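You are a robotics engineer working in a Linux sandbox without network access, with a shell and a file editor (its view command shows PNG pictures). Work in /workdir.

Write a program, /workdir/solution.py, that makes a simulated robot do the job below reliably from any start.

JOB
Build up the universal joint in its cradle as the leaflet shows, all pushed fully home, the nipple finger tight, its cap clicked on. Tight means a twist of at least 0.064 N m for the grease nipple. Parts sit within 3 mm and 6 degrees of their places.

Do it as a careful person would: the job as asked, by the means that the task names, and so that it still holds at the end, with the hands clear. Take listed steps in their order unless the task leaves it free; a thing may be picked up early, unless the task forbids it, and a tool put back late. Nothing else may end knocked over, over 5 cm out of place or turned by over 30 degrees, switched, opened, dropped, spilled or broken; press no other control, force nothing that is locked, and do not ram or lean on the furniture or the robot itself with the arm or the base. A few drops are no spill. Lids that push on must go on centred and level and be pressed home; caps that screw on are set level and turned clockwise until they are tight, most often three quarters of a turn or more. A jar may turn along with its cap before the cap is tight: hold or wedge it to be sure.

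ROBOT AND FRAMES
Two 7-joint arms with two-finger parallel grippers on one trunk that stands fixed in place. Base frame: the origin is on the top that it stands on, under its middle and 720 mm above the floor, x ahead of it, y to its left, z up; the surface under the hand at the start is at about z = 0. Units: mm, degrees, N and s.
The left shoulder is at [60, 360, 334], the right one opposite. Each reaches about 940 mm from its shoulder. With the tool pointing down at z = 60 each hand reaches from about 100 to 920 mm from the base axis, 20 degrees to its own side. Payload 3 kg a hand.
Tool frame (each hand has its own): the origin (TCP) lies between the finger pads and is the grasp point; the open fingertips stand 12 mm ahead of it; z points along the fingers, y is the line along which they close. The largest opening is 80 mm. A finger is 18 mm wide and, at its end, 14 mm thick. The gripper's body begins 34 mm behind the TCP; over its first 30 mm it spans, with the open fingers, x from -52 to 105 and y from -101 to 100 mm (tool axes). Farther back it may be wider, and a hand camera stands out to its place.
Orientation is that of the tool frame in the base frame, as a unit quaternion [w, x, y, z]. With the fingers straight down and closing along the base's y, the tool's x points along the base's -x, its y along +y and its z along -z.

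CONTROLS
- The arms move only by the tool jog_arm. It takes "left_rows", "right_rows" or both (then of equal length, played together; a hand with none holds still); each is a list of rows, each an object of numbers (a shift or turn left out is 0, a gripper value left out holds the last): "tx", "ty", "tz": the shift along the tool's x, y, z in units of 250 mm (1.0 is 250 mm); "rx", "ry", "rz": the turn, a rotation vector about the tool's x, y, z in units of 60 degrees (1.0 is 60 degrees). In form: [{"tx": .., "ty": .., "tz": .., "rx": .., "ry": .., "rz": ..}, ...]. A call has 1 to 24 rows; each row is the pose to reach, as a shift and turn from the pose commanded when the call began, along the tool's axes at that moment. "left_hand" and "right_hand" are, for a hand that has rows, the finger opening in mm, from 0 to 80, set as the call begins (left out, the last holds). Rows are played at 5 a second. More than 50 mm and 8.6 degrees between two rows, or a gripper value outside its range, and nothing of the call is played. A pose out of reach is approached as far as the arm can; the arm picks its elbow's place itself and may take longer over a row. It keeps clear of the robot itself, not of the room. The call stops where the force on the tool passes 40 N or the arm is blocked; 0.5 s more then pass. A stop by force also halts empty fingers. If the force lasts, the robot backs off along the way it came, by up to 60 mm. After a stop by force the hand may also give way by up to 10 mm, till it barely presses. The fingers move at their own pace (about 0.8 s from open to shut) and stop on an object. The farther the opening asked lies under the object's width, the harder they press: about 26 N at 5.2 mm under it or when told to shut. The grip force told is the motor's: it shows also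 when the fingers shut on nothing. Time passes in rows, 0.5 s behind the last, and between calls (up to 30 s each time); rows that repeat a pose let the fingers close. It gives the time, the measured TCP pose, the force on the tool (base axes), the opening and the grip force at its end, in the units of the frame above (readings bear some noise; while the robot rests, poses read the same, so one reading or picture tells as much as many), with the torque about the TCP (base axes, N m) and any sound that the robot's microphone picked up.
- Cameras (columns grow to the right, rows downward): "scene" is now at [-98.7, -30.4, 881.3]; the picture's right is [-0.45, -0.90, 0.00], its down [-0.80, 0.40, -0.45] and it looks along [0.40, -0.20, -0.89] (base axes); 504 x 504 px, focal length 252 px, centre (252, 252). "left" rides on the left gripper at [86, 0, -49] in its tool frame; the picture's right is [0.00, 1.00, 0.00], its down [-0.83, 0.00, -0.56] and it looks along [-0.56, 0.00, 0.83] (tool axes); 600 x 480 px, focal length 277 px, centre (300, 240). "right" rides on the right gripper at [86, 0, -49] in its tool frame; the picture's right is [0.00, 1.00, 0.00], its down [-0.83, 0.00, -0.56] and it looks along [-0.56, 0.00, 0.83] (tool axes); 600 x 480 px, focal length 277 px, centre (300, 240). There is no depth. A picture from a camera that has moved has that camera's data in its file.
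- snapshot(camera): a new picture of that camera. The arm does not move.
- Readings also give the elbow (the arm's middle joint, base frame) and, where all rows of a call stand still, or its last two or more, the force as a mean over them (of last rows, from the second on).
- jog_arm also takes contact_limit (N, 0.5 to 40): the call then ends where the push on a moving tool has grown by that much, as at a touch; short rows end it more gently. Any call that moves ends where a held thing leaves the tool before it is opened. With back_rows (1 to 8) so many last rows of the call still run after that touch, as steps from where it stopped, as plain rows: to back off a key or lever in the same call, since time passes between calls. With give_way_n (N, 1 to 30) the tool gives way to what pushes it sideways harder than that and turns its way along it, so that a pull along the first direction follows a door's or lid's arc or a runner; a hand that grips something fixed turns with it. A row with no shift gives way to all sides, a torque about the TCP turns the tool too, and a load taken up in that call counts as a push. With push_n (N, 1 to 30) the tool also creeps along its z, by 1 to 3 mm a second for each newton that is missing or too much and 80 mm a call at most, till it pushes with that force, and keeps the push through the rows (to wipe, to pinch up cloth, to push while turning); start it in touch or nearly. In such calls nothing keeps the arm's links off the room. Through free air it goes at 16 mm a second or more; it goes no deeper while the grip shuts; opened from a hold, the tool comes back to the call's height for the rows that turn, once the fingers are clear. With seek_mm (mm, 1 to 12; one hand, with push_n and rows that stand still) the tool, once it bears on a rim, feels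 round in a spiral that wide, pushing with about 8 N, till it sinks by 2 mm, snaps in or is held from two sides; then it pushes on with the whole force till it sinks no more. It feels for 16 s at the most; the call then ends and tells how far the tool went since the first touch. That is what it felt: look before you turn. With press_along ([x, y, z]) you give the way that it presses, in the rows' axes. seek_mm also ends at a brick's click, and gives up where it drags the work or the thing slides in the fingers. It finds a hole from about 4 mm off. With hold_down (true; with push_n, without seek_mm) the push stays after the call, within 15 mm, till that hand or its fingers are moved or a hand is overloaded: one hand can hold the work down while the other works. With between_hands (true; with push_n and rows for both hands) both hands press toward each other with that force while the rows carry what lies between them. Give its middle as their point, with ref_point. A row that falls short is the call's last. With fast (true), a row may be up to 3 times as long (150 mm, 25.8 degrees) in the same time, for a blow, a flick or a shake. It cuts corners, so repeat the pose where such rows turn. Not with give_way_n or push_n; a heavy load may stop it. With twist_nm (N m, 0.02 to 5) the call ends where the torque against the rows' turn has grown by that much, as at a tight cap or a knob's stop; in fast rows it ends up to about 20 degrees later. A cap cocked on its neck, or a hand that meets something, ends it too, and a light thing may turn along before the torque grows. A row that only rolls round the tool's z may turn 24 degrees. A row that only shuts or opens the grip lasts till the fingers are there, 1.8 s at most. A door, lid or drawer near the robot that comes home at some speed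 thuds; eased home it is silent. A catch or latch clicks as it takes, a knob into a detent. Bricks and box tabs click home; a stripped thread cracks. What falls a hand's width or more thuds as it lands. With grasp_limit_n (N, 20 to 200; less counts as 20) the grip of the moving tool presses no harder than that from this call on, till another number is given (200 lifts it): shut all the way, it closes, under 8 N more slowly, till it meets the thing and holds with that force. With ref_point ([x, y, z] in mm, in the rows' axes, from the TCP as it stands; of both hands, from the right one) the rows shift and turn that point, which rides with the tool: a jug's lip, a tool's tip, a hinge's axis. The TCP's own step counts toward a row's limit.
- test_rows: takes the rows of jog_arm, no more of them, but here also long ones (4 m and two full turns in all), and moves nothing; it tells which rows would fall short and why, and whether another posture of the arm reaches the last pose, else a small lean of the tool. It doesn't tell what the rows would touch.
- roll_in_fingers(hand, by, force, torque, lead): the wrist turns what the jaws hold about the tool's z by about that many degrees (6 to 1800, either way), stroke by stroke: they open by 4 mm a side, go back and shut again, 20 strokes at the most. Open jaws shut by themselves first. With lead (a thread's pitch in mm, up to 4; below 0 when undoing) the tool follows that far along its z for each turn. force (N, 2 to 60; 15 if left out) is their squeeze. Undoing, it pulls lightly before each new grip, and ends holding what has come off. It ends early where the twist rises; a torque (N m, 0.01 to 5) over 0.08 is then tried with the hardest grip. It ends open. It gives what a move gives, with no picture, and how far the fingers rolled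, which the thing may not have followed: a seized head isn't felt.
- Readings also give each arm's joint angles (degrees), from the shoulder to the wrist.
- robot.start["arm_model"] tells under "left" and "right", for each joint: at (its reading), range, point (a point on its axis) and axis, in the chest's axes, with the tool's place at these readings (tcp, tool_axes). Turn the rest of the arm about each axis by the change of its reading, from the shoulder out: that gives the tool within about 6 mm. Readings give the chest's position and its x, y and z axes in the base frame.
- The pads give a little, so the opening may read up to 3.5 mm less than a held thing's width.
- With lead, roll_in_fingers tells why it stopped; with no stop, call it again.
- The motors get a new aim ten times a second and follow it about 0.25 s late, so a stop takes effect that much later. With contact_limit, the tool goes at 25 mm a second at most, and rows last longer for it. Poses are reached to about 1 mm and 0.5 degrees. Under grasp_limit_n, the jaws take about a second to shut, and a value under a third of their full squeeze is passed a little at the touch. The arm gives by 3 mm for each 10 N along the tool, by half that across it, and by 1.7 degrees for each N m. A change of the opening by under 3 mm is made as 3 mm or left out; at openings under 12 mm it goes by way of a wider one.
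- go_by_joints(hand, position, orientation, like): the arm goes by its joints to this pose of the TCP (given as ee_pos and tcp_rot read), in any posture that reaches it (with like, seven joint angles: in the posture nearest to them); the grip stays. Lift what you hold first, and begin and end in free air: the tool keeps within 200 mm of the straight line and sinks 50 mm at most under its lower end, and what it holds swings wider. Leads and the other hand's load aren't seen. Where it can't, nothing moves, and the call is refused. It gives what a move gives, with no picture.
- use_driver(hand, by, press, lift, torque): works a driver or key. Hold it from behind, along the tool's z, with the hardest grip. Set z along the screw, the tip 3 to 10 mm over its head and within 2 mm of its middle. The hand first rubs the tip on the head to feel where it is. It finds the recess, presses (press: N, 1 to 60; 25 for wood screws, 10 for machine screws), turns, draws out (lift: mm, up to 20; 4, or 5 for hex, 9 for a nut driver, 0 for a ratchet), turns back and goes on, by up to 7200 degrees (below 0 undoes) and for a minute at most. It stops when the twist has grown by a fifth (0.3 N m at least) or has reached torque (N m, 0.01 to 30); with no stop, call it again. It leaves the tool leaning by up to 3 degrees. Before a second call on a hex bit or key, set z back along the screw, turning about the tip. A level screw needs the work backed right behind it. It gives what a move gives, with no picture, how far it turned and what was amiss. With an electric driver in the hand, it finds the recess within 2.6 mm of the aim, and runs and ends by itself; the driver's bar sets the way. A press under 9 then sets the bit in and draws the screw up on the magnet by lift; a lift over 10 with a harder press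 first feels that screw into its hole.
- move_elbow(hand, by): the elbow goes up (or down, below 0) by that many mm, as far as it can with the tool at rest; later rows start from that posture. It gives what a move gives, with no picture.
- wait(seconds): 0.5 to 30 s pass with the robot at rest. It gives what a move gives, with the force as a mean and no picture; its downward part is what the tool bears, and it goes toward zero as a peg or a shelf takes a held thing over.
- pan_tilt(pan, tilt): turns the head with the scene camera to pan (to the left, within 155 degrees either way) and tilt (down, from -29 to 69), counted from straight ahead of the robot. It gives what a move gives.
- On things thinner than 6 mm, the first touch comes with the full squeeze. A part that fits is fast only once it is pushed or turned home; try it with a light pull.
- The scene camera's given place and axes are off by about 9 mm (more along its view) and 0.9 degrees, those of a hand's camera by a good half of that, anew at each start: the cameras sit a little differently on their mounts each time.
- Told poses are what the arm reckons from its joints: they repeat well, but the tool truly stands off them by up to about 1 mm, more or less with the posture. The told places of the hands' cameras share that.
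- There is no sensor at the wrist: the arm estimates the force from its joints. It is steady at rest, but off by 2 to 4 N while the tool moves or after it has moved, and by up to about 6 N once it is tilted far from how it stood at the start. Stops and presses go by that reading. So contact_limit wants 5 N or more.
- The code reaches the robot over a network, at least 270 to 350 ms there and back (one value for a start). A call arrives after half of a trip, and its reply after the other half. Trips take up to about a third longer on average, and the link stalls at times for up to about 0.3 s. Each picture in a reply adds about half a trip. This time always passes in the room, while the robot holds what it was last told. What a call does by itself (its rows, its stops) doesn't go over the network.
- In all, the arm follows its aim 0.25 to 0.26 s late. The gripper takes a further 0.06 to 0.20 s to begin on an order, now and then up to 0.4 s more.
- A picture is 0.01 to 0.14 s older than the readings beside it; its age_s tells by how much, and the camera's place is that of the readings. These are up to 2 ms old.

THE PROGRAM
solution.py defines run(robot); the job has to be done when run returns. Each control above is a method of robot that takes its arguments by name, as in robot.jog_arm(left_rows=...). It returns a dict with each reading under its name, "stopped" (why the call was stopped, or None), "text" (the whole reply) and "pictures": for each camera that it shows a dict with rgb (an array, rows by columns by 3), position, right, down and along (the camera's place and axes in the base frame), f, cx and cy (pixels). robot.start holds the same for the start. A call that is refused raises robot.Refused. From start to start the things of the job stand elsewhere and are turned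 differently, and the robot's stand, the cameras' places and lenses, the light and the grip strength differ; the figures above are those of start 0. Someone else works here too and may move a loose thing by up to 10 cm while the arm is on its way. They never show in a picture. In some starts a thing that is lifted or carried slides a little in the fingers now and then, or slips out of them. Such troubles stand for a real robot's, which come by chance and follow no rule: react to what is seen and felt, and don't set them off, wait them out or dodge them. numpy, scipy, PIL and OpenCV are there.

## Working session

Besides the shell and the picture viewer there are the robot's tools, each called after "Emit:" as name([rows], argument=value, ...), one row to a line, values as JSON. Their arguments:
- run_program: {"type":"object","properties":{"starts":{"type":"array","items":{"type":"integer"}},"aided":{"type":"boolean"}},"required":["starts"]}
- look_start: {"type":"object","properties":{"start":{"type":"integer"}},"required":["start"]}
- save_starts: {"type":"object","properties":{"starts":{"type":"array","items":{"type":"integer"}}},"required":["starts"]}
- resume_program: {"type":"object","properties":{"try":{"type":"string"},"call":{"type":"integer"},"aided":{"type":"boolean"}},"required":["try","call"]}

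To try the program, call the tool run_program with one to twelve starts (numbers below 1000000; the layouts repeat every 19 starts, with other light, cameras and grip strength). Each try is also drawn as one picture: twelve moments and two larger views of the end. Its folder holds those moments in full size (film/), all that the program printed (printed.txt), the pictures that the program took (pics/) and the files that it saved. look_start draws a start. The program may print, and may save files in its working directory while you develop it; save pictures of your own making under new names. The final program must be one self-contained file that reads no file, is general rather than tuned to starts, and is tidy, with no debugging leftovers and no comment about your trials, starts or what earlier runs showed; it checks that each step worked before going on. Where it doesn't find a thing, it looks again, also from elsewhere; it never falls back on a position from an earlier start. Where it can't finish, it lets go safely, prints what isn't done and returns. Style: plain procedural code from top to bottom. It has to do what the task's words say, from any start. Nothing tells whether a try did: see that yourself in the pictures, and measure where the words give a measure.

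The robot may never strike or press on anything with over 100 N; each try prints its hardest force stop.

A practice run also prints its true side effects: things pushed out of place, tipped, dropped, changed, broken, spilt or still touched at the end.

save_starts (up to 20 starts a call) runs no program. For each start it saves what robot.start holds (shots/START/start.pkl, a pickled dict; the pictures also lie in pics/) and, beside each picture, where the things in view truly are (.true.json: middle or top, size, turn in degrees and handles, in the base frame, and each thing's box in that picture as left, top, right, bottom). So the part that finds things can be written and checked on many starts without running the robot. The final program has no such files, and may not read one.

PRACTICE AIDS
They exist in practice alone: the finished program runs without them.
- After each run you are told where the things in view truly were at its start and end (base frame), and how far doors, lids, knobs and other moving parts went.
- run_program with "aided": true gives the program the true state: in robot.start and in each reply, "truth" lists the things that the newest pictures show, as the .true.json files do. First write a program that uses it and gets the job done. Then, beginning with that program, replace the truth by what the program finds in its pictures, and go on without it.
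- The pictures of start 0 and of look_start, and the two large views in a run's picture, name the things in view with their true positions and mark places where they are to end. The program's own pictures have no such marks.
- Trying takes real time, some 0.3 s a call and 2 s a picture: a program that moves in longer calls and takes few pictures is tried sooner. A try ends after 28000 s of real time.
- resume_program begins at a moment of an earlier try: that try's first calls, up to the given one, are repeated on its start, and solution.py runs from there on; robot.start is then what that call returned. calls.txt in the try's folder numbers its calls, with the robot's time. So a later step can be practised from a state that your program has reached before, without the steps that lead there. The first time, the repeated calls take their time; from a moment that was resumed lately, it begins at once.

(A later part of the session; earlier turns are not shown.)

View /workdir/m1.png

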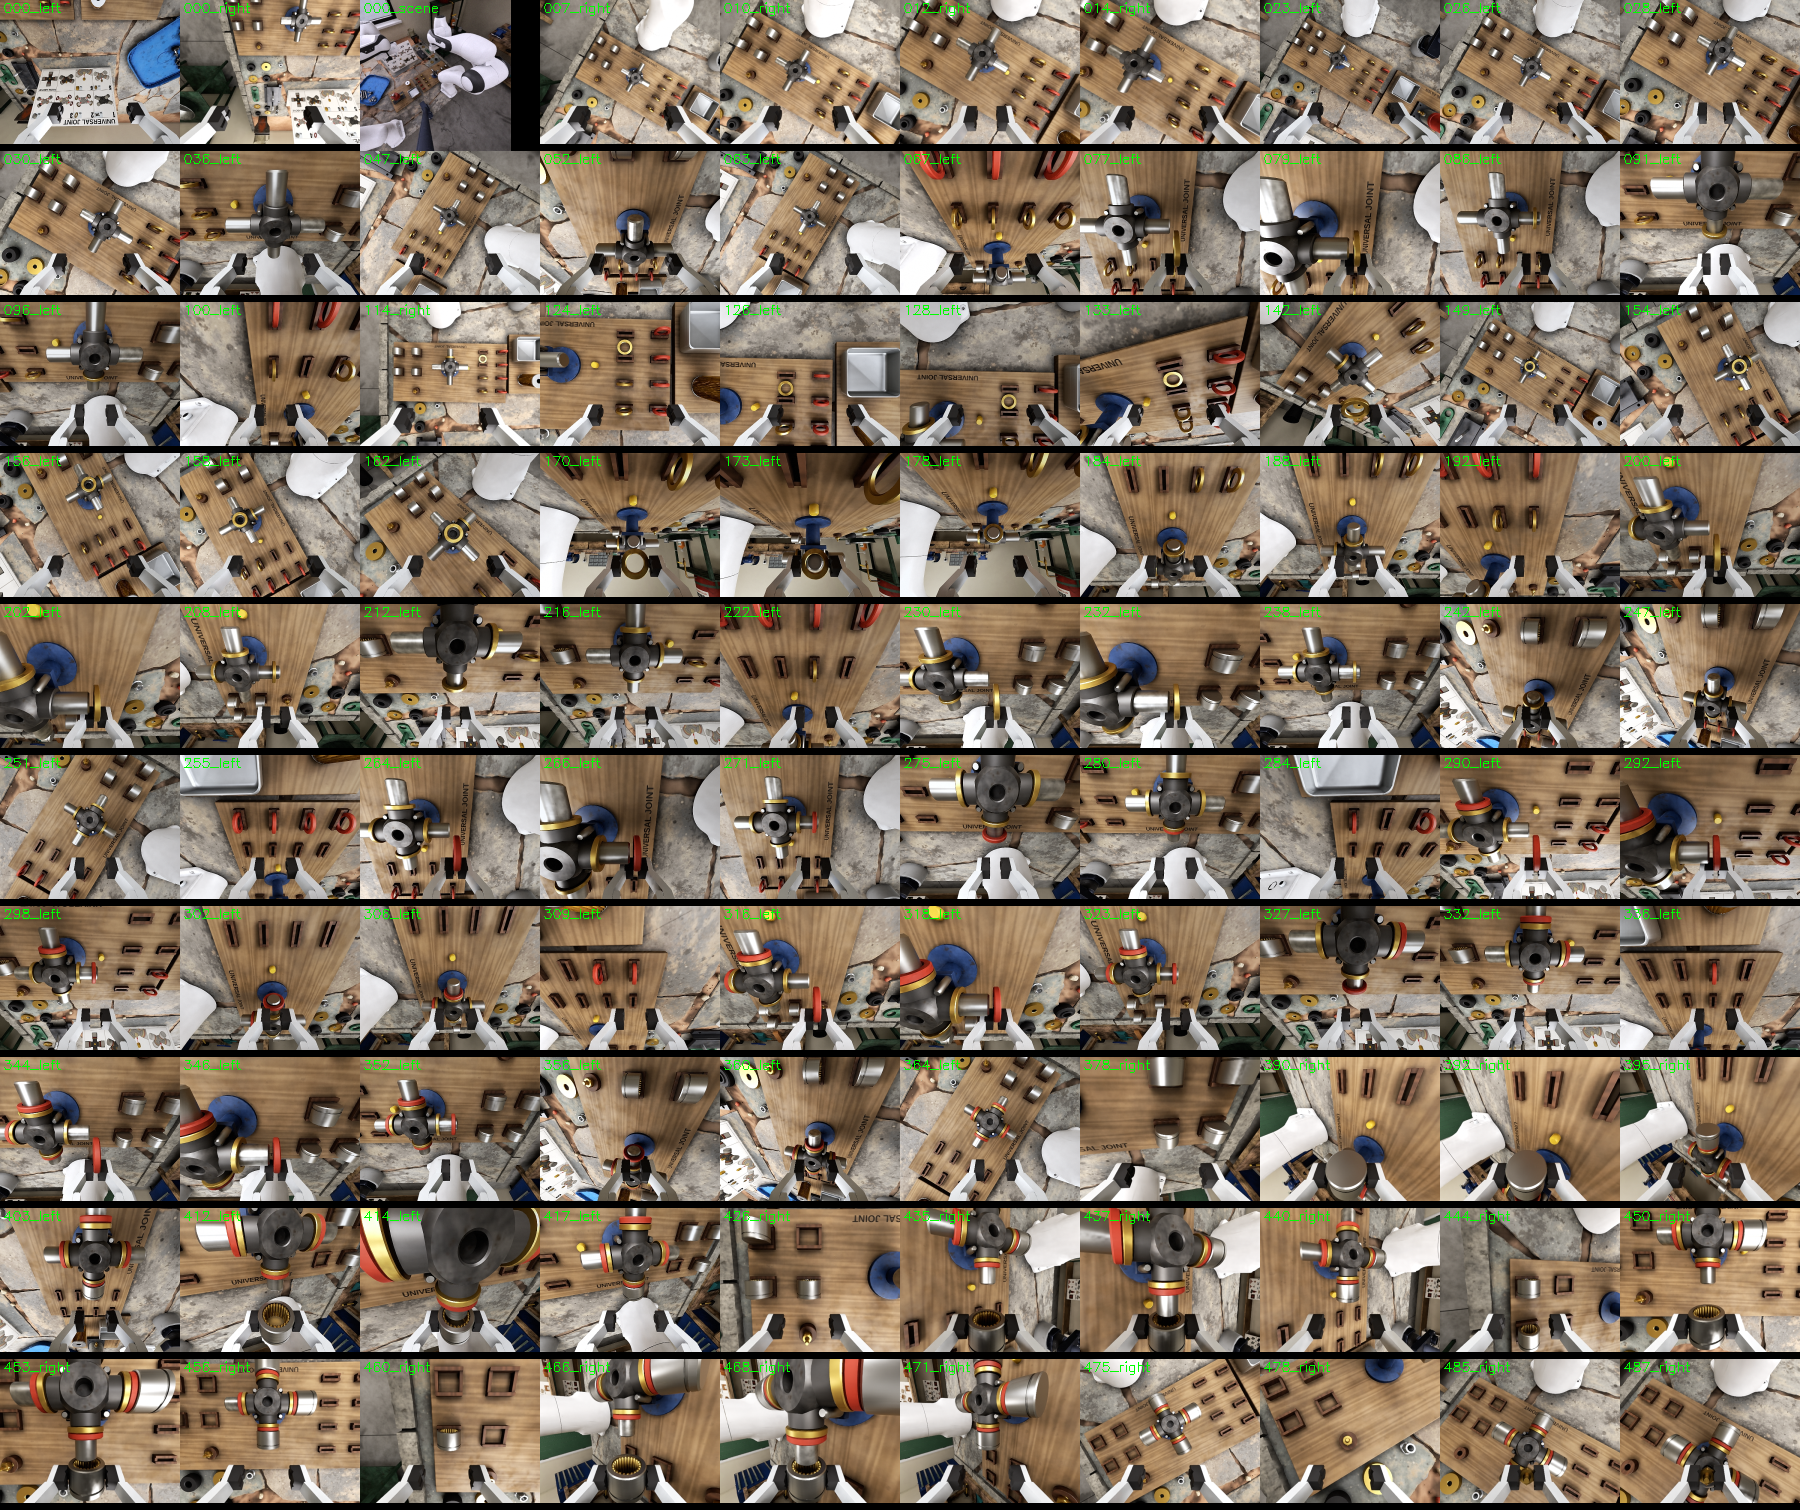

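View /workdir/m2.png

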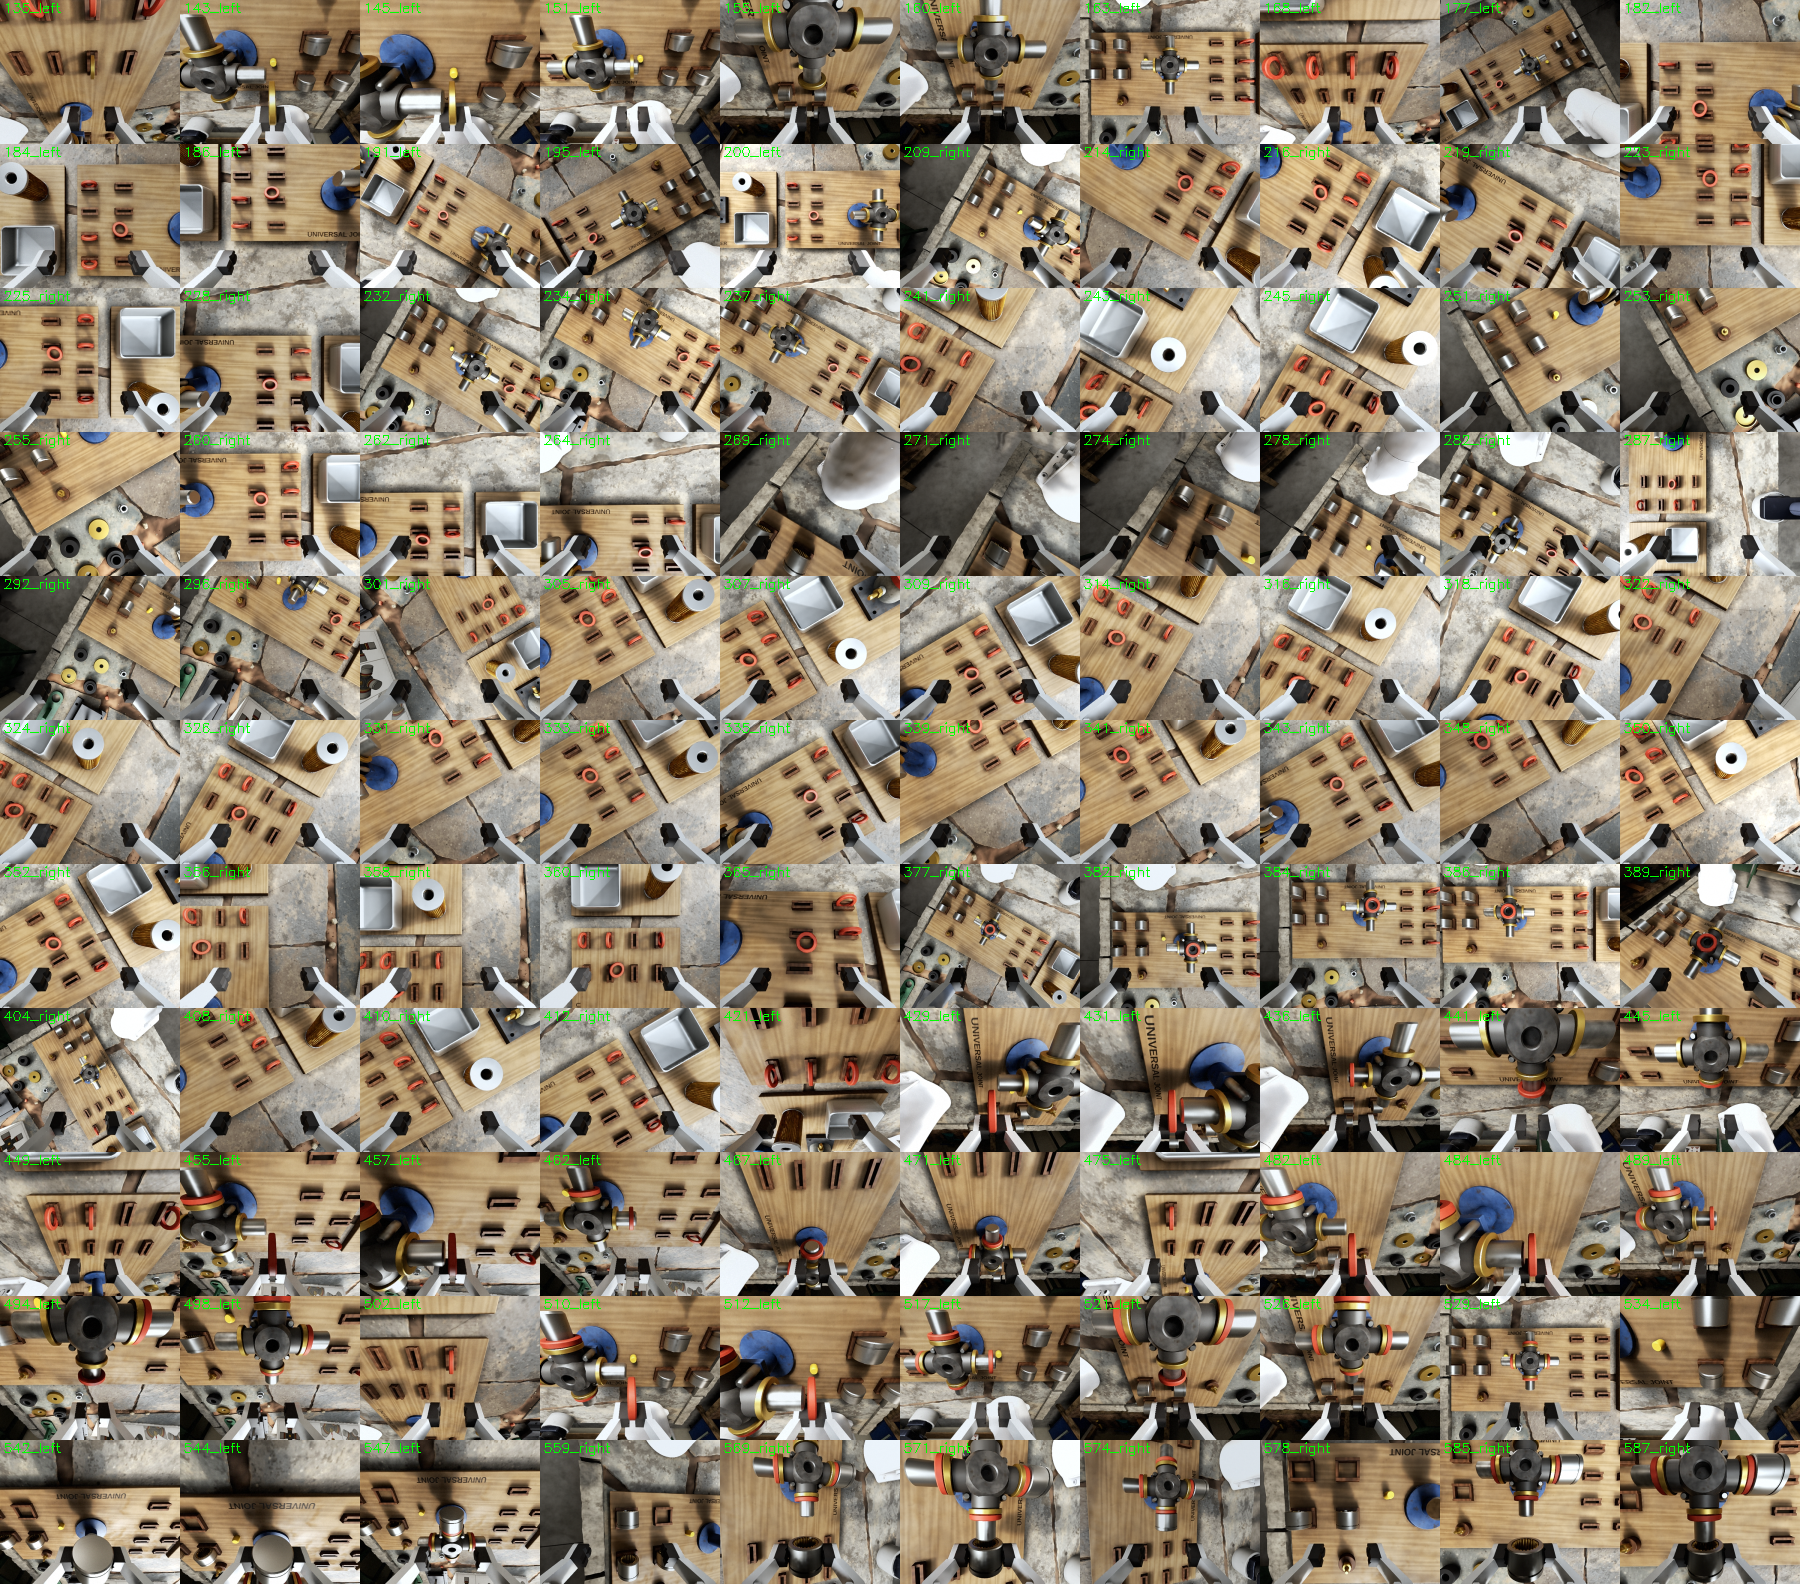

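```bash
cd /workdir/runs/046_start4013/pics; python3 /workdir/dev/mont.py /workdir/m1.png 8 0.36 $(ls *.png | sed -n 101,140p); cd ../../046_start4015/pics; python3 /workdir/dev/mont.py /workdir/m2.png 3 0.9 177_left.png 182_left.png 186_left.png 214_right.png 223_right.png 365_right.png; cd /workdir; cat src/dev_helpers.py; cat src/50_vision.py
```

```text
import pickle, time, builtins  # DEV
LOG=[None]  # DEV
def to_log():  # DEV
    LOG[0]=open('log.txt','a',buffering=1)  # DEV
def print(*a,**k):  # DEV
    if LOG[0]: builtins.print(*a,**k,file=LOG[0])  # DEV
    if not LOG[0] or str(a[0]).startswith(('The ','Not ','END','LOST','TEST')): builtins.print(*a,**k)  # DEV
STD=('stopped','text','t','chest position','chest axes','head pan, tilt','truth','pictures','taken','stops so far')  # DEV
VERBOSE=[1]  # DEV
def debug(tag,hand,r,aim=None,joints=None):  # DEV
    ex={k:v for k,v in r.items() if k not in STD and not k.startswith('left_') and not k.startswith('right_') and 'joints allow' not in k and not k.startswith('stopped in')}  # DEV
    e='' if aim is None else (tool_pose(hand)[0]-aim[0]).round(1).tolist()+[round(float(length(turn_vector(tool_pose(hand)[1]@aim[1].T))),1)]  # DEV
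    if VERBOSE[0] or ex or r['stopped']:  # DEV
        print('  ',tag,hand[0],r['t'],r[hand+'_ee_pos'],'e',e,'F',r[hand+'_wrist_force'],'op',r[hand+'_opening'],r[hand+'_grip_force'],'J',[round(v) for v in r[hand+'_joint angles']],'' if joints is None else int(abs(np.array(r[hand+'_joint angles'])-joints).max()),ex or '',(r['stopped'] or '')[:70])  # DEV
def snap(robot,h,name):  # DEV
    r=robot.snapshot(camera=h)  # DEV
    pickle.dump((r['pictures'][h],{k:v for k,v in STATE['readings'].items() if k!='pictures'},r.get('truth')),open(name+'.pkl','wb'))  # DEV
    return r  # DEV
def near(r,p,d=30):  # DEV
    return [(t['name'],t['centre'],t['yaw'],t['tilt']) for t in r.get('truth') or [] if np.linalg.norm(np.array(t['centre'])-p)<d]  # DEV
KEPT=[0]  # DEV
def keep(view):  # DEV
    KEPT[0]+=1; view['n']=KEPT[0]  # DEV
    v={k:x for k,x in view.items()}; v['image']=np.clip(view['image']+.5,0,255).astype(np.uint8)  # DEV
    st={k:x for k,x in STATE.items() if k!='readings'}; st['readings']={k:x for k,x in STATE['readings'].items() if k not in ('pictures','truth')}  # DEV
    pickle.dump((v,st),open(f'v{KEPT[0]:03d}.pkl','wb'))  # DEV
def shown(view,tubes,cover=()):  # DEV
    P=outline(view,tubes,cover)[0]  # DEV
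    if view.get('n') and len(P):  # DEV
        with open('marks.pkl','ab') as f: pickle.dump((view['n'],project(view,P)),f)  # DEV
CALLS=[0]  # DEV
class Counted:  # DEV
    def __init__(s,r): s.r=r; s.start=r.start; s.Refused=r.Refused  # DEV
    def __getattr__(s,n):  # DEV
        def f(**k):  # DEV
            CALLS[0]+=1; return getattr(s.r,n)(**k)  # DEV
        return f  # DEV
def dev_filter(due): return due  # DEV
def dev_skip(robot, part):  # DEV
    print('LOST', part["kind"], part["goal"], STATE["readings"]["t"])  # DEV
    for t in robot.snapshot(camera='scene').get('truth') or []:  # DEV
        if part["kind"].split()[-1] in t['name']: print('      ', t['name'], t['centre'], t.get('yaw'), t.get('tilt'))  # DEV
    part.update(home=True, on=None)  # DEV
    return True  # DEV
ROUNDS=[20, 4000]  # DEV

# ---------------------------------------------------------------- seeing
# Things are modelled as tubes (centre, axis, half length, outer radius, inner radius), a tube of no length
# being a rim. They are found by laying the rims and the sides of the tubes on the edges in a picture.

NOMINAL_MOUNT = (np.array([86.0, 0.0, -49.3]), about(Y, -34.2) @ about(Z, 90))

# Edges of a finger in the tool frame, y counted from the face of its pad.
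FINGER_EDGES = np.array([[(8.6, 9.5, -4), (8.6, 9.5, 9)], [(8.6, 2, 10), (8.6, 12, 10)],
                         [(8.6, 1.5, -5), (8.6, 8, -5)], [(-8.6, 1.5, -5), (-8.6, 7, -5)]])
FINGER_HULLS = ([(x, y, z) for x in (-9, 9) for y in (0, 14.5) for z in (-5, 10.5)],
                [(x, y, z) for x in (-10.5, 10.5) for y, z in ((9, -5), (15, -5), (28, -20), (8, -34), (28, -34))])


def told_camera(picture):
    axes = np.array([picture["right"], picture["down"], picture["along"]], float).T
    return np.array(picture["position"], float), Rotation.from_matrix(axes).as_matrix()


def view_of(camera, picture):
    view = {"camera": camera, "tool": told_camera(picture), "focal": picture["f"],
            "middle": np.array([picture["cx"], picture["cy"]]) - 0.5,
            "image": cv2.GaussianBlur(np.asarray(picture["rgb"], np.float32), (0, 0), 0.6)}
    if camera in HANDS:
        view["tool"] = shifted(compose(view["tool"], inverse(NOMINAL_MOUNT)), -STATE["told offset"][camera])
        view["opening"] = float(reading(camera, "opening"))
    return view


def take_view(robot, camera):
    view = view_of(camera, robot.snapshot(camera=camera)["pictures"][camera])
    keep(view)  # DEV
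    return view


def camera_of(view):
    return compose(view["tool"], STATE["mount"][view["camera"]])


def project(view, points):
    local = place(inverse(camera_of(view)), points)
    return local[..., :2] / np.maximum(local[..., 2:], 1.0) * view["focal"] + view["middle"]


def sample(image, pixels):
    """Values of an image at an array of pixels; black outside it."""
    flat = np.clip(pixels.reshape(-1, 2), -9, 9999).astype(np.float32)
    grid = np.resize(flat, (len(flat) // 1000 + 1, 1000, 2))
    values = cv2.remap(image, grid, None, cv2.INTER_LINEAR).reshape(-1, image.shape[2])
    return values[:len(flat)].reshape(pixels.shape[:-1] + image.shape[2:])


def fill_hull(mask, view, corners, value):
    if place(inverse(camera_of(view)), corners)[:, 2].min() > 15:
        cv2.fillConvexPoly(mask, cv2.convexHull(project(view, corners).round().astype(np.int32)), value)


def in_sight(view, pixels):
    """Which pixels lie in the picture and clear of the fingers."""
    if "clear" not in view:
        clear = np.zeros(view["image"].shape[:2], np.uint8)
        clear[3:-3, 3:-3] = 1
        for side, hull in itertools.product((-1, 1), FINGER_HULLS):
            fill_hull(clear, view, place(view["tool"], (np.array(hull) + Y * view["opening"] / 2) * [1, side, 1]), 0)
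        view["clear"] = cv2.erode(clear, np.ones((3, 3), np.uint8)).astype(np.float32)[..., None]
    return sample(view["clear"], pixels)[..., 0] > 0.9


def hidden(points, eye, tubes):
    """Which points cannot be seen from the eye for these tubes."""
    centre, axis, half, outer, inner = (np.array(column, float) for column in zip(*tubes))
    start, ray = points[:, None] - centre, (eye - points)[:, None]
    along, rate = (start * axis).sum(-1), (ray * axis).sum(-1) + 1e-9
    ends = (np.multiply.outer([-1, 1], np.maximum(half - 0.1, 0))[:, None] - along) / rate
    first, last = np.maximum(ends.min(axis=0), 0), np.minimum(ends.max(axis=0), 1)
    start, ray = start - along[..., None] * axis, ray - rate[..., None] * axis
    nearest = np.clip(-(start * ray).sum(-1) / ((ray * ray).sum(-1) + 1e-9), first, last)
    radii = [length(start + ray * t[..., None]) for t in (nearest, first, last)]
    return ((first < last) & (radii[0] < outer - 0.1) & (np.maximum(radii[1], radii[2]) > inner + 0.1)).any(axis=1)


def outline(view, tubes, cover=()):
    """Points and directions of what can be seen of the rims and of the sides of the tubes."""
    eye = camera_of(view)[0]
    points, tangents = [np.zeros((0, 3))], [np.zeros((0, 3))]
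    for centre, axis, half, radius, _ in tubes:
        sideways = eye - centre - axis * ((eye - centre) @ axis) + 1e-6
        near, side = unit(sideways), unit(np.cross(axis, sideways))
        spacing = max(length(eye - centre) / 90, 0.8)
        if half == 0:
            angles = np.linspace(0, 2 * np.pi, 2 * int(np.pi * radius / spacing) + 8, endpoint=False)
            radial = np.outer(np.cos(angles), near) + np.outer(np.sin(angles), side)
            points.append(centre + radius * radial)
            tangents.append(np.cross(axis, radial))
        elif length(sideways) > radius:
            cosine = radius / length(sideways)
            run = np.outer(np.linspace(0.8 - half, half - 0.8, int(2 * half / spacing) + 2), axis)
            for sine in (-np.sqrt(1 - cosine ** 2), np.sqrt(1 - cosine ** 2)):
                points.append(centre + run + radius * (cosine * near + sine * side))
                tangents.append(np.tile(axis, (len(run), 1)))
    points, tangents = np.vstack(points), np.vstack(tangents)
    seen = in_sight(view, project(view, points)) & ~hidden(points, eye, list(tubes) + list(cover))
    return points[seen], tangents[seen]


def silhouette(view, tubes, cover=()):
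    """Points that show inside the shape of a part, and points that show just round it."""
    eye, centre = camera_of(view)[0], np.mean([piece[0] for piece in tubes], axis=0)
    size = max(length(middle - centre) + np.hypot(half, outer) for middle, _, half, outer, _ in tubes) + 5
    points = place((centre, upright(unit(centre - eye))), grid((size, size, 0), size / 14))
    points = points[in_sight(view, project(view, points))]
    inside, near, around = (hidden(2 * points - eye, eye, [(middle, axis, half + by, outer + by, inner and inner - by)
                                                           for middle, axis, half, outer, inner in tubes if half])
                            for by in (-0.3, 1.5, 5))
    if cover:
        inside &= ~hidden(points + unit(eye - centre) * (size - 5) * 0.8, eye, cover)
    return points[inside], points[around & ~near]


def normals_of(view, points, tangents):
    return unit(project(view, points + 0.1 * tangents) - project(view, points))[..., ::-1] * [1, -1]


def find_edges(view, points, tangents, reach):
    """For each point, the best edge across its line within reach: its pixel, its normal and a weight."""
    pixels, normals = project(view, points), normals_of(view, points, tangents)
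    across = np.arange(-reach - 1, reach + 1.01, 0.5)
    comb = pixels[:, None] + across[:, None] * normals[:, None]
    profile = sum(sample(view["image"], comb + k * normals[:, None, ::-1] * [1, -1]) for k in (-1.5, 0, 1.5)) / 3
    slope = length(profile[:, 2:] - profile[:, :-2])
    before, at, after = slope[:, :-2], slope[:, 1:-1], slope[:, 2:]
    score = np.where((at > before) & (at >= after), np.sqrt(at) * np.exp(-(across[2:-2] / reach) ** 2), 0)
    best = np.arange(len(points)), score.argmax(axis=1)
    offset = across[2:-2][best[1]] + 0.25 * (before - after)[best] / np.minimum((before - 2 * at + after)[best], -1e-6)
    weight = np.where(score[best] > 0, np.clip(at[best] / 15, 0, 1), 0)
    return pixels + np.clip(offset, -reach, reach)[:, None] * normals, normals, weight


def misfit(view, points, edges):
    return ((project(view, points) - edges[0]) * edges[1]).sum(axis=1) * edges[2]


def support(view, tubes, cover=()):
    """The share of the visible outline that lies on edges; 0 if hardly any of it is visible."""
    points, tangents = outline(view, tubes, cover)
    if len(points) < 5:
        return 0.0
    pixels, _, weight = find_edges(view, points, tangents, 2.5)
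    return float(np.mean((length(pixels - project(view, points)) < 1.2) * np.clip(weight * 2.5 - 0.5, 0, 1)))


def edge_scores(view, points, tangents, blur):
    """For many sets of points, how strongly edges run through them in the directions of the tangents."""
    if blur not in view:
        gx, gy = (cv2.Sobel(view["image"], cv2.CV_32F, *order) / 8 for order in ((1, 0), (0, 1)))
        xx, yy, xy = (gx * gx).sum(-1), (gy * gy).sum(-1), (gx * gy).sum(-1)
        field = np.dstack([xx - yy, 2 * xy]) / (xx + yy + view.get("grain", 30))[..., None]
        view[blur] = cv2.GaussianBlur(field, (0, 0), blur)
    normals = normals_of(view, points, tangents)
    doubled = np.stack([normals[..., 0] ** 2 - normals[..., 1] ** 2, 2 * normals[..., 0] * normals[..., 1]], axis=-1)
    return (sample(view[blur], project(view, points)) * doubled).sum(axis=-1).mean(axis=-1)


def grid(spans, steps):
    """All offsets within these spans."""
    counts = np.floor_divide(spans, steps)
    return np.array(list(itertools.product(*(np.arange(-count, count + 1) for count in counts)))) * steps


def search_pose(views, tubes, poses, shifts, cover=(), blur=1.0, reluctance=0.0, kind=None):
    """Tries each pose of a model at all shifts. Gives the one that matches the pictures best, and its score.

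    With the kind of a part, its colour counts as well as its outline.
    """
    best, best_score = poses[0], -1.0
    for pose in poses:
        scores = -reluctance * (length(shifts) + length(turn_vector(pose[1] @ poses[0][1].T)) / 4)
        for view in views:
            points, tangents = outline(view, moved(tubes, pose), cover)
            if len(points) < 8:
                scores -= 1
                continue
            thin = len(points) // 200 + 1
            scores += edge_scores(view, points[::thin] + shifts[:, None], tangents[::thin], blur)
            if kind in COLOURFUL:
                scores += 0.5 * colour_contrast(view, kind, pose, cover, shifts)
        if scores.max() > best_score:
            best, best_score = shifted(pose, shifts[scores.argmax()]), scores.max()
    return best, best_score


def nudged(pose, change):
    return compose(pose, (change[:3], turn(change[3:])))


def fit_pose(views, tubes, pose, spread, cover=(), reaches=(4, 2.5, 1.5), prior=None):
    """Refines the pose of a model. Spread tells how far it may shift and turn from the prior, in its own axes."""
    prior = prior or pose
    shift, axes = compose(inverse(prior), pose)
    change = np.r_[shift, turn_vector(axes)]
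    for reach in reaches:
        pose = nudged(prior, change)
        found = []
        for view in views:
            points, tangents = outline(view, moved(tubes, pose), cover)
            if len(points):
                found.append((view, place(inverse(pose), points), find_edges(view, points, tangents, reach)))

        def residuals(trial):
            errors = np.concatenate([[0]] + [misfit(view, place(nudged(prior, trial), local), edges)
                                             for view, local, edges in found])
            return np.r_[softened(errors, reach / 4), trial / spread]

        change = least_squares(residuals, change, max_nfev=6).x
    return nudged(prior, change)


def softened(errors, scale):
    """Residuals in which far edges count for little."""
    return np.sign(errors) * scale * np.sqrt(np.log1p((errors / scale) ** 2))


def finger_outline(view):
    ends = FINGER_EDGES + Y * view["opening"] / 2
    points = np.vstack([np.linspace(a, b, 10) * [1, side, 1] for side in (-1, 1) for a, b in ends])
    tangents = np.vstack([np.tile(unit(b - a), (10, 1)) for side in (-1, 1) for a, b in ends])
    return place(view["tool"], points), tangents @ view["tool"][1].T
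```

View /workdir/m1.png

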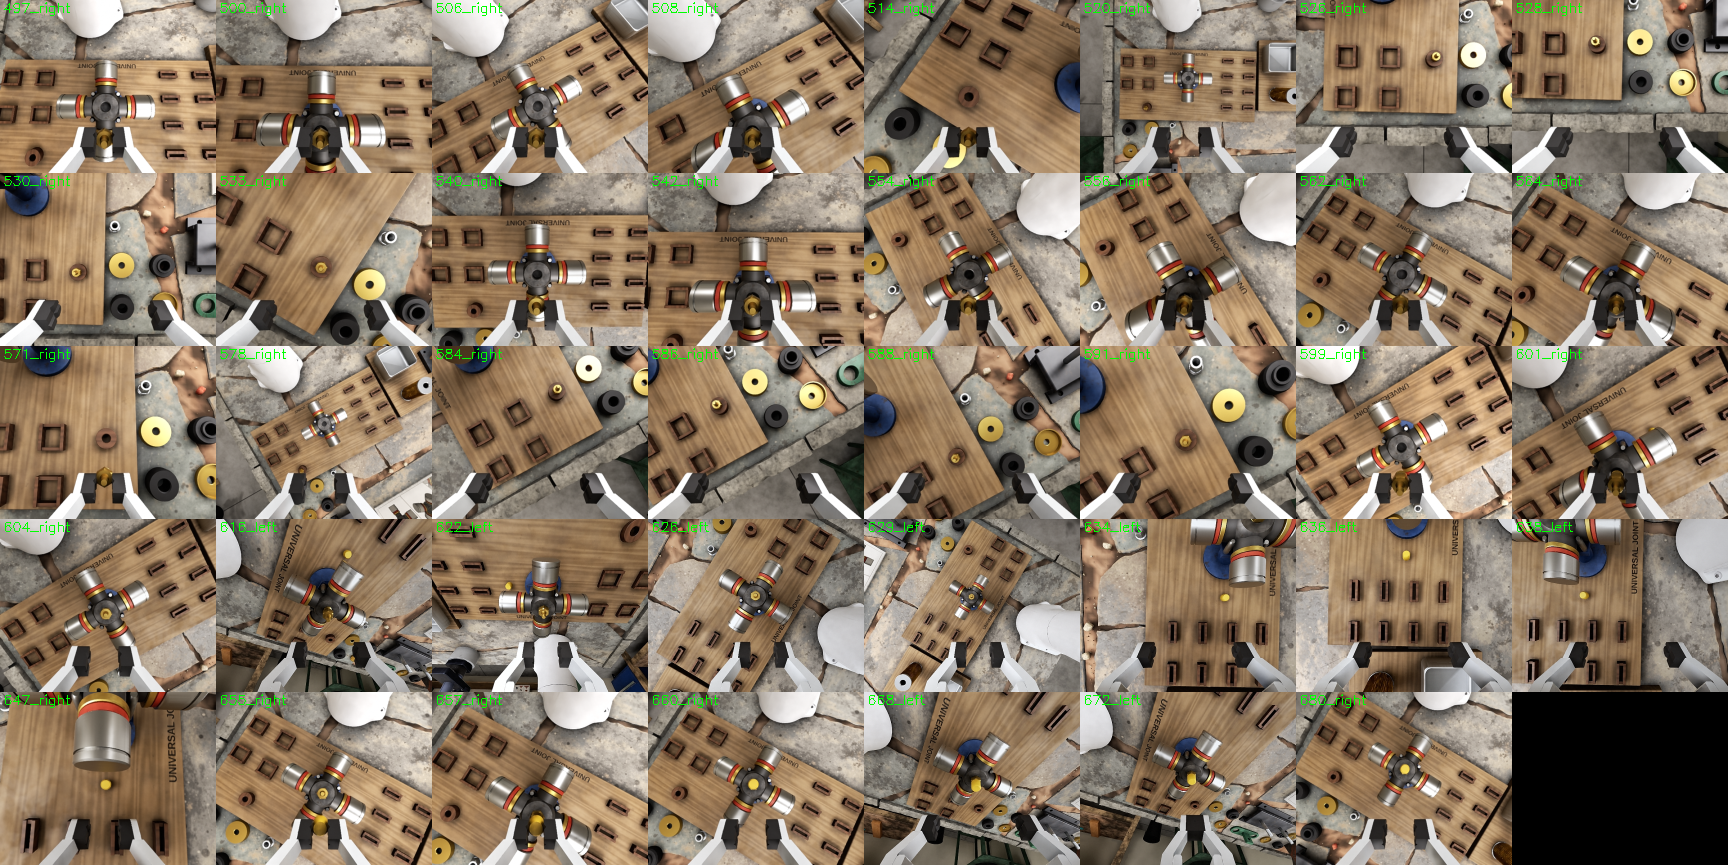

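View /workdir/m2.png

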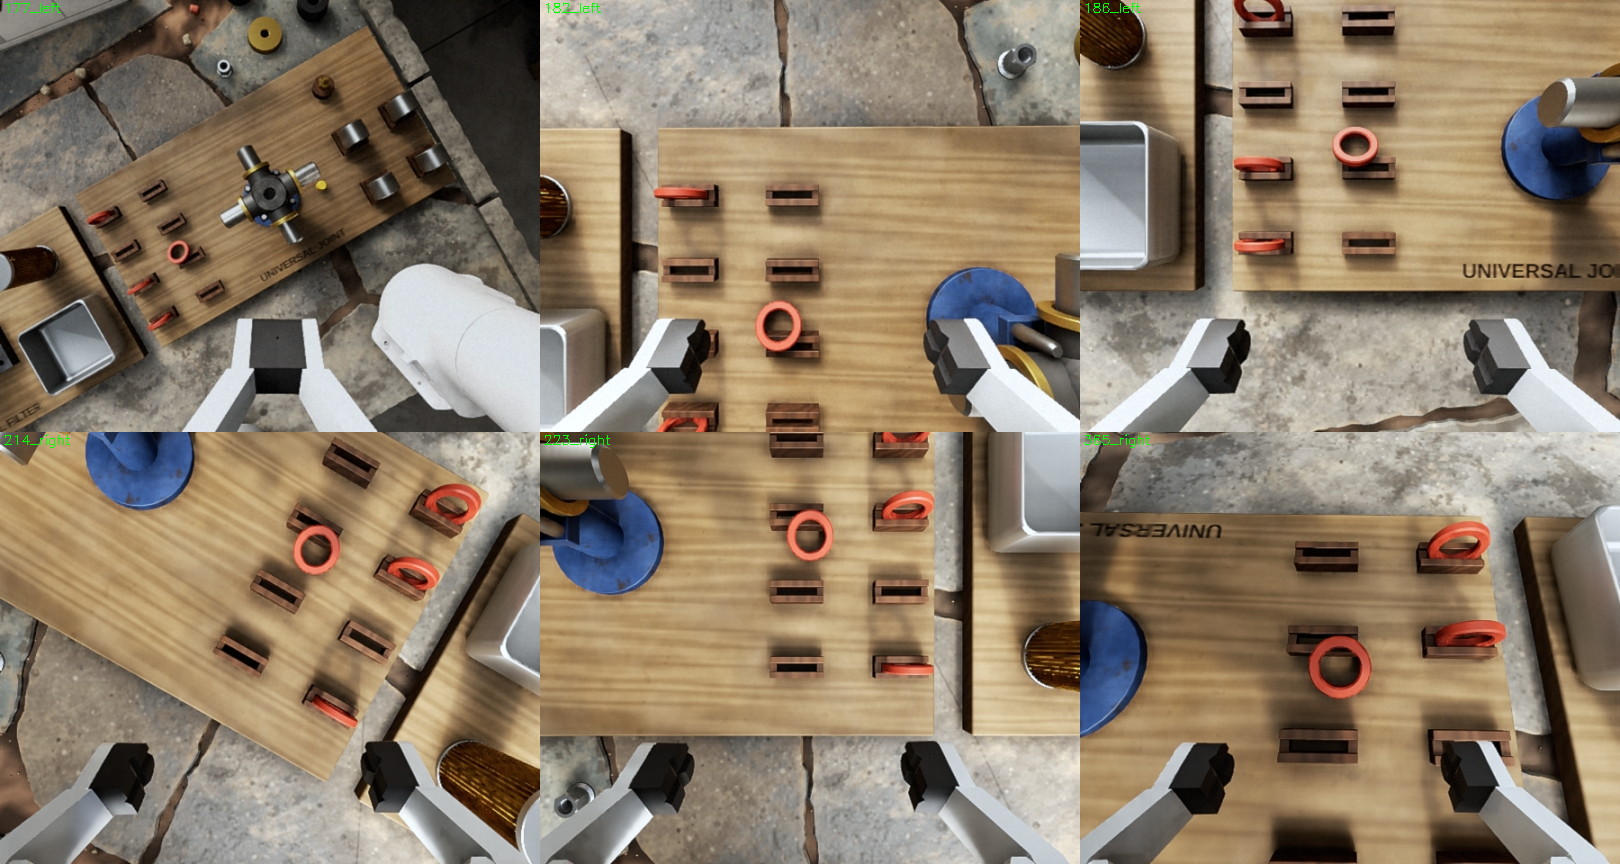

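```bash
cd /workdir; cat dev/t_loose.py; grep -a "examined" runs/04*/log.txt runs/03[5-9]*/log.txt | grep -a "nipple" | cut -c1-200 | head -40; echo; grep -a -B1 "loose cap" runs/045*/log.txt | cut -c1-220 | head -50; nproc
```

```text
# t_loose.py kind [pos|neg] : measure_loose on the saved close looks
exec(open('/workdir/dev/dv.py').read())
import builtins,io,contextlib
kinds=sys.argv[1].split(','); which=sys.argv[2] if len(sys.argv)>2 else 'pos'; every=int(sys.argv[3]) if len(sys.argv)>3 else 1
ims=[]
E=[e for e in pickle.load(open('/workdir/dev/ex.pkl','rb')) if e[1].split()[-1] in kinds]
def shown(*a,**k): pass
cnt=0
for run,kind,guess,ns,_,truth in E:
    vs=[load(f'{run}/v{n:03d}.pkl') for n in ns]
    known=[pose_of(p)[0] for p in parts_on('kit','cross')]
    tr=[t for t in truth if kind.split()[-1] in t[0] and 'washer' not in t[0] and all(length(np.array(t[1])-k)>8 for k in known) and length((np.array(t[1])-guess)[:2])<25]
    if bool(tr)!=(which=='pos'): continue
    cnt+=1
    if cnt%every: continue
    t=time.time()
    with contextlib.redirect_stdout(io.StringIO()) as o: q,pose=measure_loose(vs,kind,np.array(guess))
    s=''
    if tr:
        ax=about(Z,tr[0][2])@about(X,tr[0][3])@Z; a=angle_between(ax,pose[1][:,2])
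        s=f'err {length(pose[0]-tr[0][1]):.1f} ang {min(a,180-a):.0f}{"" if a<90 else " rev"} tilt {tr[0][3]}'
    builtins.print(run[-13:].split('/')[-1],kind,ns,f'q {q:.2f}',s,f'{time.time()-t:.1f}s',o.getvalue().strip().split('\n')[-1].split(']',3)[-1], o.getvalue().strip().split('\n')[-1].split('[')[1])
    v=vs[len(vs)//2]; ims.append(draw(v,outline(v,moved(PART_TUBES[kind],pose))[0],size=200,text=f'{run[-11:].replace("_start",":")} {ns[0]} {q:.2f}'))
if ims: sheet(ims,7)
runs/041_start30/log.txt:   examined [ 277. -237.  122.] [3, 4, 5] None [('grease nipple', [280.0, -236.0, 117.0], 121.0, 0), ('dust cap', [283.0, -234.0, 132.0], 47.0, 35), ('lorry joint cross', [280
runs/042_start3012/log.txt:   examined [ 330. -236.  111.] [119, 120, 121] None [('dust ring', [330.0, -202.0, 94.0], -1.0, 90), ('dust ring', [363.0, -236.0, 94.0], -91.0, 90), ('dust ring', [329.0, 
runs/045_start3043/log.txt:   examined [ 434. -336.   26.] [116, 117, 118] None [('grease nipple', [434.0, -336.0, 33.0], -30.0, 0)]
runs/035_start30/log.txt:   examined [ 287. -247.  122.] [131, 132, 133] None [('dust ring', [313.0, -237.0, 94.0], -91.0, 90), ('dust ring', [279.0, -269.0, 94.0], 179.0, 90), ('grease nipple', [287.
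runs/038_start1048/log.txt:   examined [ 456. -241.   29.] [107, 108, 109] None [('grease nipple', [457.0, -239.0, 28.0], -79.0, 0)]

runs/045_start3040/log.txt-   examined [ 421. -435.   25.] [85, 86, 87] None []
runs/045_start3040/log.txt:   loose cap 0.88 [0.88, 0.86, 0.79] [ 422.2 -434.5   22.2] [0. 0. 1.] [0.79 0.7  0.85] [1.   0.98 0.97]
--
runs/045_start3040/log.txt-   examined [ 428. -431.   25.] [90, 91, 92] None []
runs/045_start3040/log.txt:   loose cap 0.89 [0.89, 0.88, 0.74] [ 422.3 -433.5   22.2] [0. 0. 1.] [0.89 0.72 0.83] [0.82 0.97 1.  ]
--
runs/045_start3040/log.txt-   examined [ 443. -408.   10.] [95, 96, 97] None []
runs/045_start3040/log.txt:   loose cap 0.49 [0.49, 0.47, 0.38] [ 462.8 -408.6    3.9] [-0.21 -0.15  0.97] [0.29 0.36 0.7 ] [-0.05  0.53  0.93]
--
runs/045_start3040/log.txt-   examined [ 463. -409.    4.] [98, 99, 100] None []
runs/045_start3040/log.txt:   loose cap 0.76 [0.76, 0.74, 0.69] [ 461.6 -409.     6.6] [0.14 0.05 0.99] [0.48 0.73 0.64] [0.78 0.97 0.91]
--
runs/045_start3040/log.txt-   examined [ 486. -388.   11.] [103, 104, 105] None []
runs/045_start3040/log.txt:   loose cap 0.9 [0.9, 0.9, 0.7] [ 463.6 -408.7    7. ] [0.02 0.01 1.  ] [0.8  0.92 0.78] [0.89 0.99 0.97]
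--
runs/045_start3040/log.txt-   examined [ 462. -410.   26.] [108, 109, 110] None []
runs/045_start3040/log.txt:   loose cap 0.67 [0.53, 0.67, 0.58] [ 464.3 -407.3   15.5] [0.18 0.1  0.98] [0.42 0.65 0.47] [0.83 0.86 0.74]
--
runs/045_start3040/log.txt-   examined [ 456. -415.   26.] [113, 114, 115] None []
runs/045_start3040/log.txt:   loose cap 0.6 [0.48, 0.43, 0.6] [ 463.6 -409.    15.1] [ 0.04 -0.08  1.  ] [0.32 0.68 0.34] [0.67 1.   0.74]
--
runs/045_start3040/log.txt-   examined [ 464. -409.   15.] [116, 117, 118] None []
runs/045_start3040/log.txt:   loose cap 0.92 [0.92, 0.92, 0.71] [ 463.8 -408.5    8.1] [0. 0. 1.] [0.85 0.85 0.9 ] [0.71 0.98 1.  ]
--
runs/045_start3040/log.txt-   examined [ 456. -413.   11.] [120, 121, 122] None []
runs/045_start3040/log.txt:   loose cap 0.9 [0.9, 0.9, 0.74] [ 464.1 -408.5    8.2] [0. 0. 1.] [0.78 0.86 0.84] [0.55 0.98 1.  ]
--
runs/045_start3042/log.txt-   examined [ 374. -241.   26.] [115, 116, 117] None [('dust cap', [377.0, -241.0, 22.0], 92.0, 0)]
runs/045_start3042/log.txt:   loose cap 0.87 [0.87, 0.87, 0.75] [ 376.1 -240.    23. ] [0. 0. 1.] [0.79 0.78 0.76] [0.9  0.96 0.96]
--
runs/045_start3043/log.txt-   examined [ 179. -320.   11.] [128, 129, 130] None [('dust cap', [181.0, -317.0, 7.0], 173.0, 0)]
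runs/045_start3043/log.txt:   loose cap 0.86 [0.86, 0.86, 0.68] [ 179.9 -316.4    7.7] [0. 0. 1.] [0.63 0.79 0.76] [1.   1.   0.99]
--
runs/045_start3044/log.txt-   examined [ 320. -233.   26.] [95, 96, 97] None [('dust cap', [317.0, -234.0, 22.0], 97.0, 0)]
runs/045_start3044/log.txt:   loose cap 0.93 [0.93, 0.86, 0.79] [ 317.1 -233.3   22.9] [0. 0. 1.] [0.83 0.9  0.84] [1.   0.97 1.  ]
--
runs/045_start3045/log.txt-   examined [ 429. -344.   26.] [85, 86, 87] None []
runs/045_start3045/log.txt:   loose cap 0.9 [0.9, 0.9, 0.78] [ 432.8 -341.2   22.8] [0. 0. 1.] [0.88 0.79 0.81] [0.99 0.97 0.97]
--
runs/045_start3046/log.txt-   examined [ 309. -310.   25.] [88, 89, 90] None [('dust cap', [309.0, -311.0, 22.0], 125.0, 0)]
runs/045_start3046/log.txt:   loose cap 0.8 [0.8, 0.74, 0.69] [ 308.8 -311.1   22. ] [0. 0. 1.] [0.77 0.8  0.86] [0.8  0.83 0.78]
--
runs/045_start3047/log.txt-   examined [ 429. -304.   25.] [87, 88, 89] None [('dust cap', [429.0, -304.0, 22.0], -139.0, 0)]
runs/045_start3047/log.txt:   loose cap 0.87 [0.87, 0.87, 0.73] [ 429.3 -304.8   22. ] [0. 0. 1.] [0.71 0.79 0.84] [0.97 0.91 0.96]
--
runs/045_start3049/log.txt-   examined [ 404. -352.   25.] [87, 88, 89] None [('dust cap', [405.0, -350.0, 22.0], 155.0, 0)]
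runs/045_start3049/log.txt:   loose cap 0.85 [0.85, 0.81, 0.72] [ 404.5 -350.7   21.8] [0. 0. 1.] [0.85 0.75 0.79] [0.98 0.91 0.9 ]
--
runs/045_start3054/log.txt-   examined [ 218. -372.   25.] [85, 86, 87] None []
runs/045_start3054/log.txt:   loose cap 0.84 [0.83, 0.84, 0.76] [ 216.4 -373.3   21.9] [0. 0. 1.] [0.75 0.68 0.64] [0.95 0.99 1.  ]
2
```

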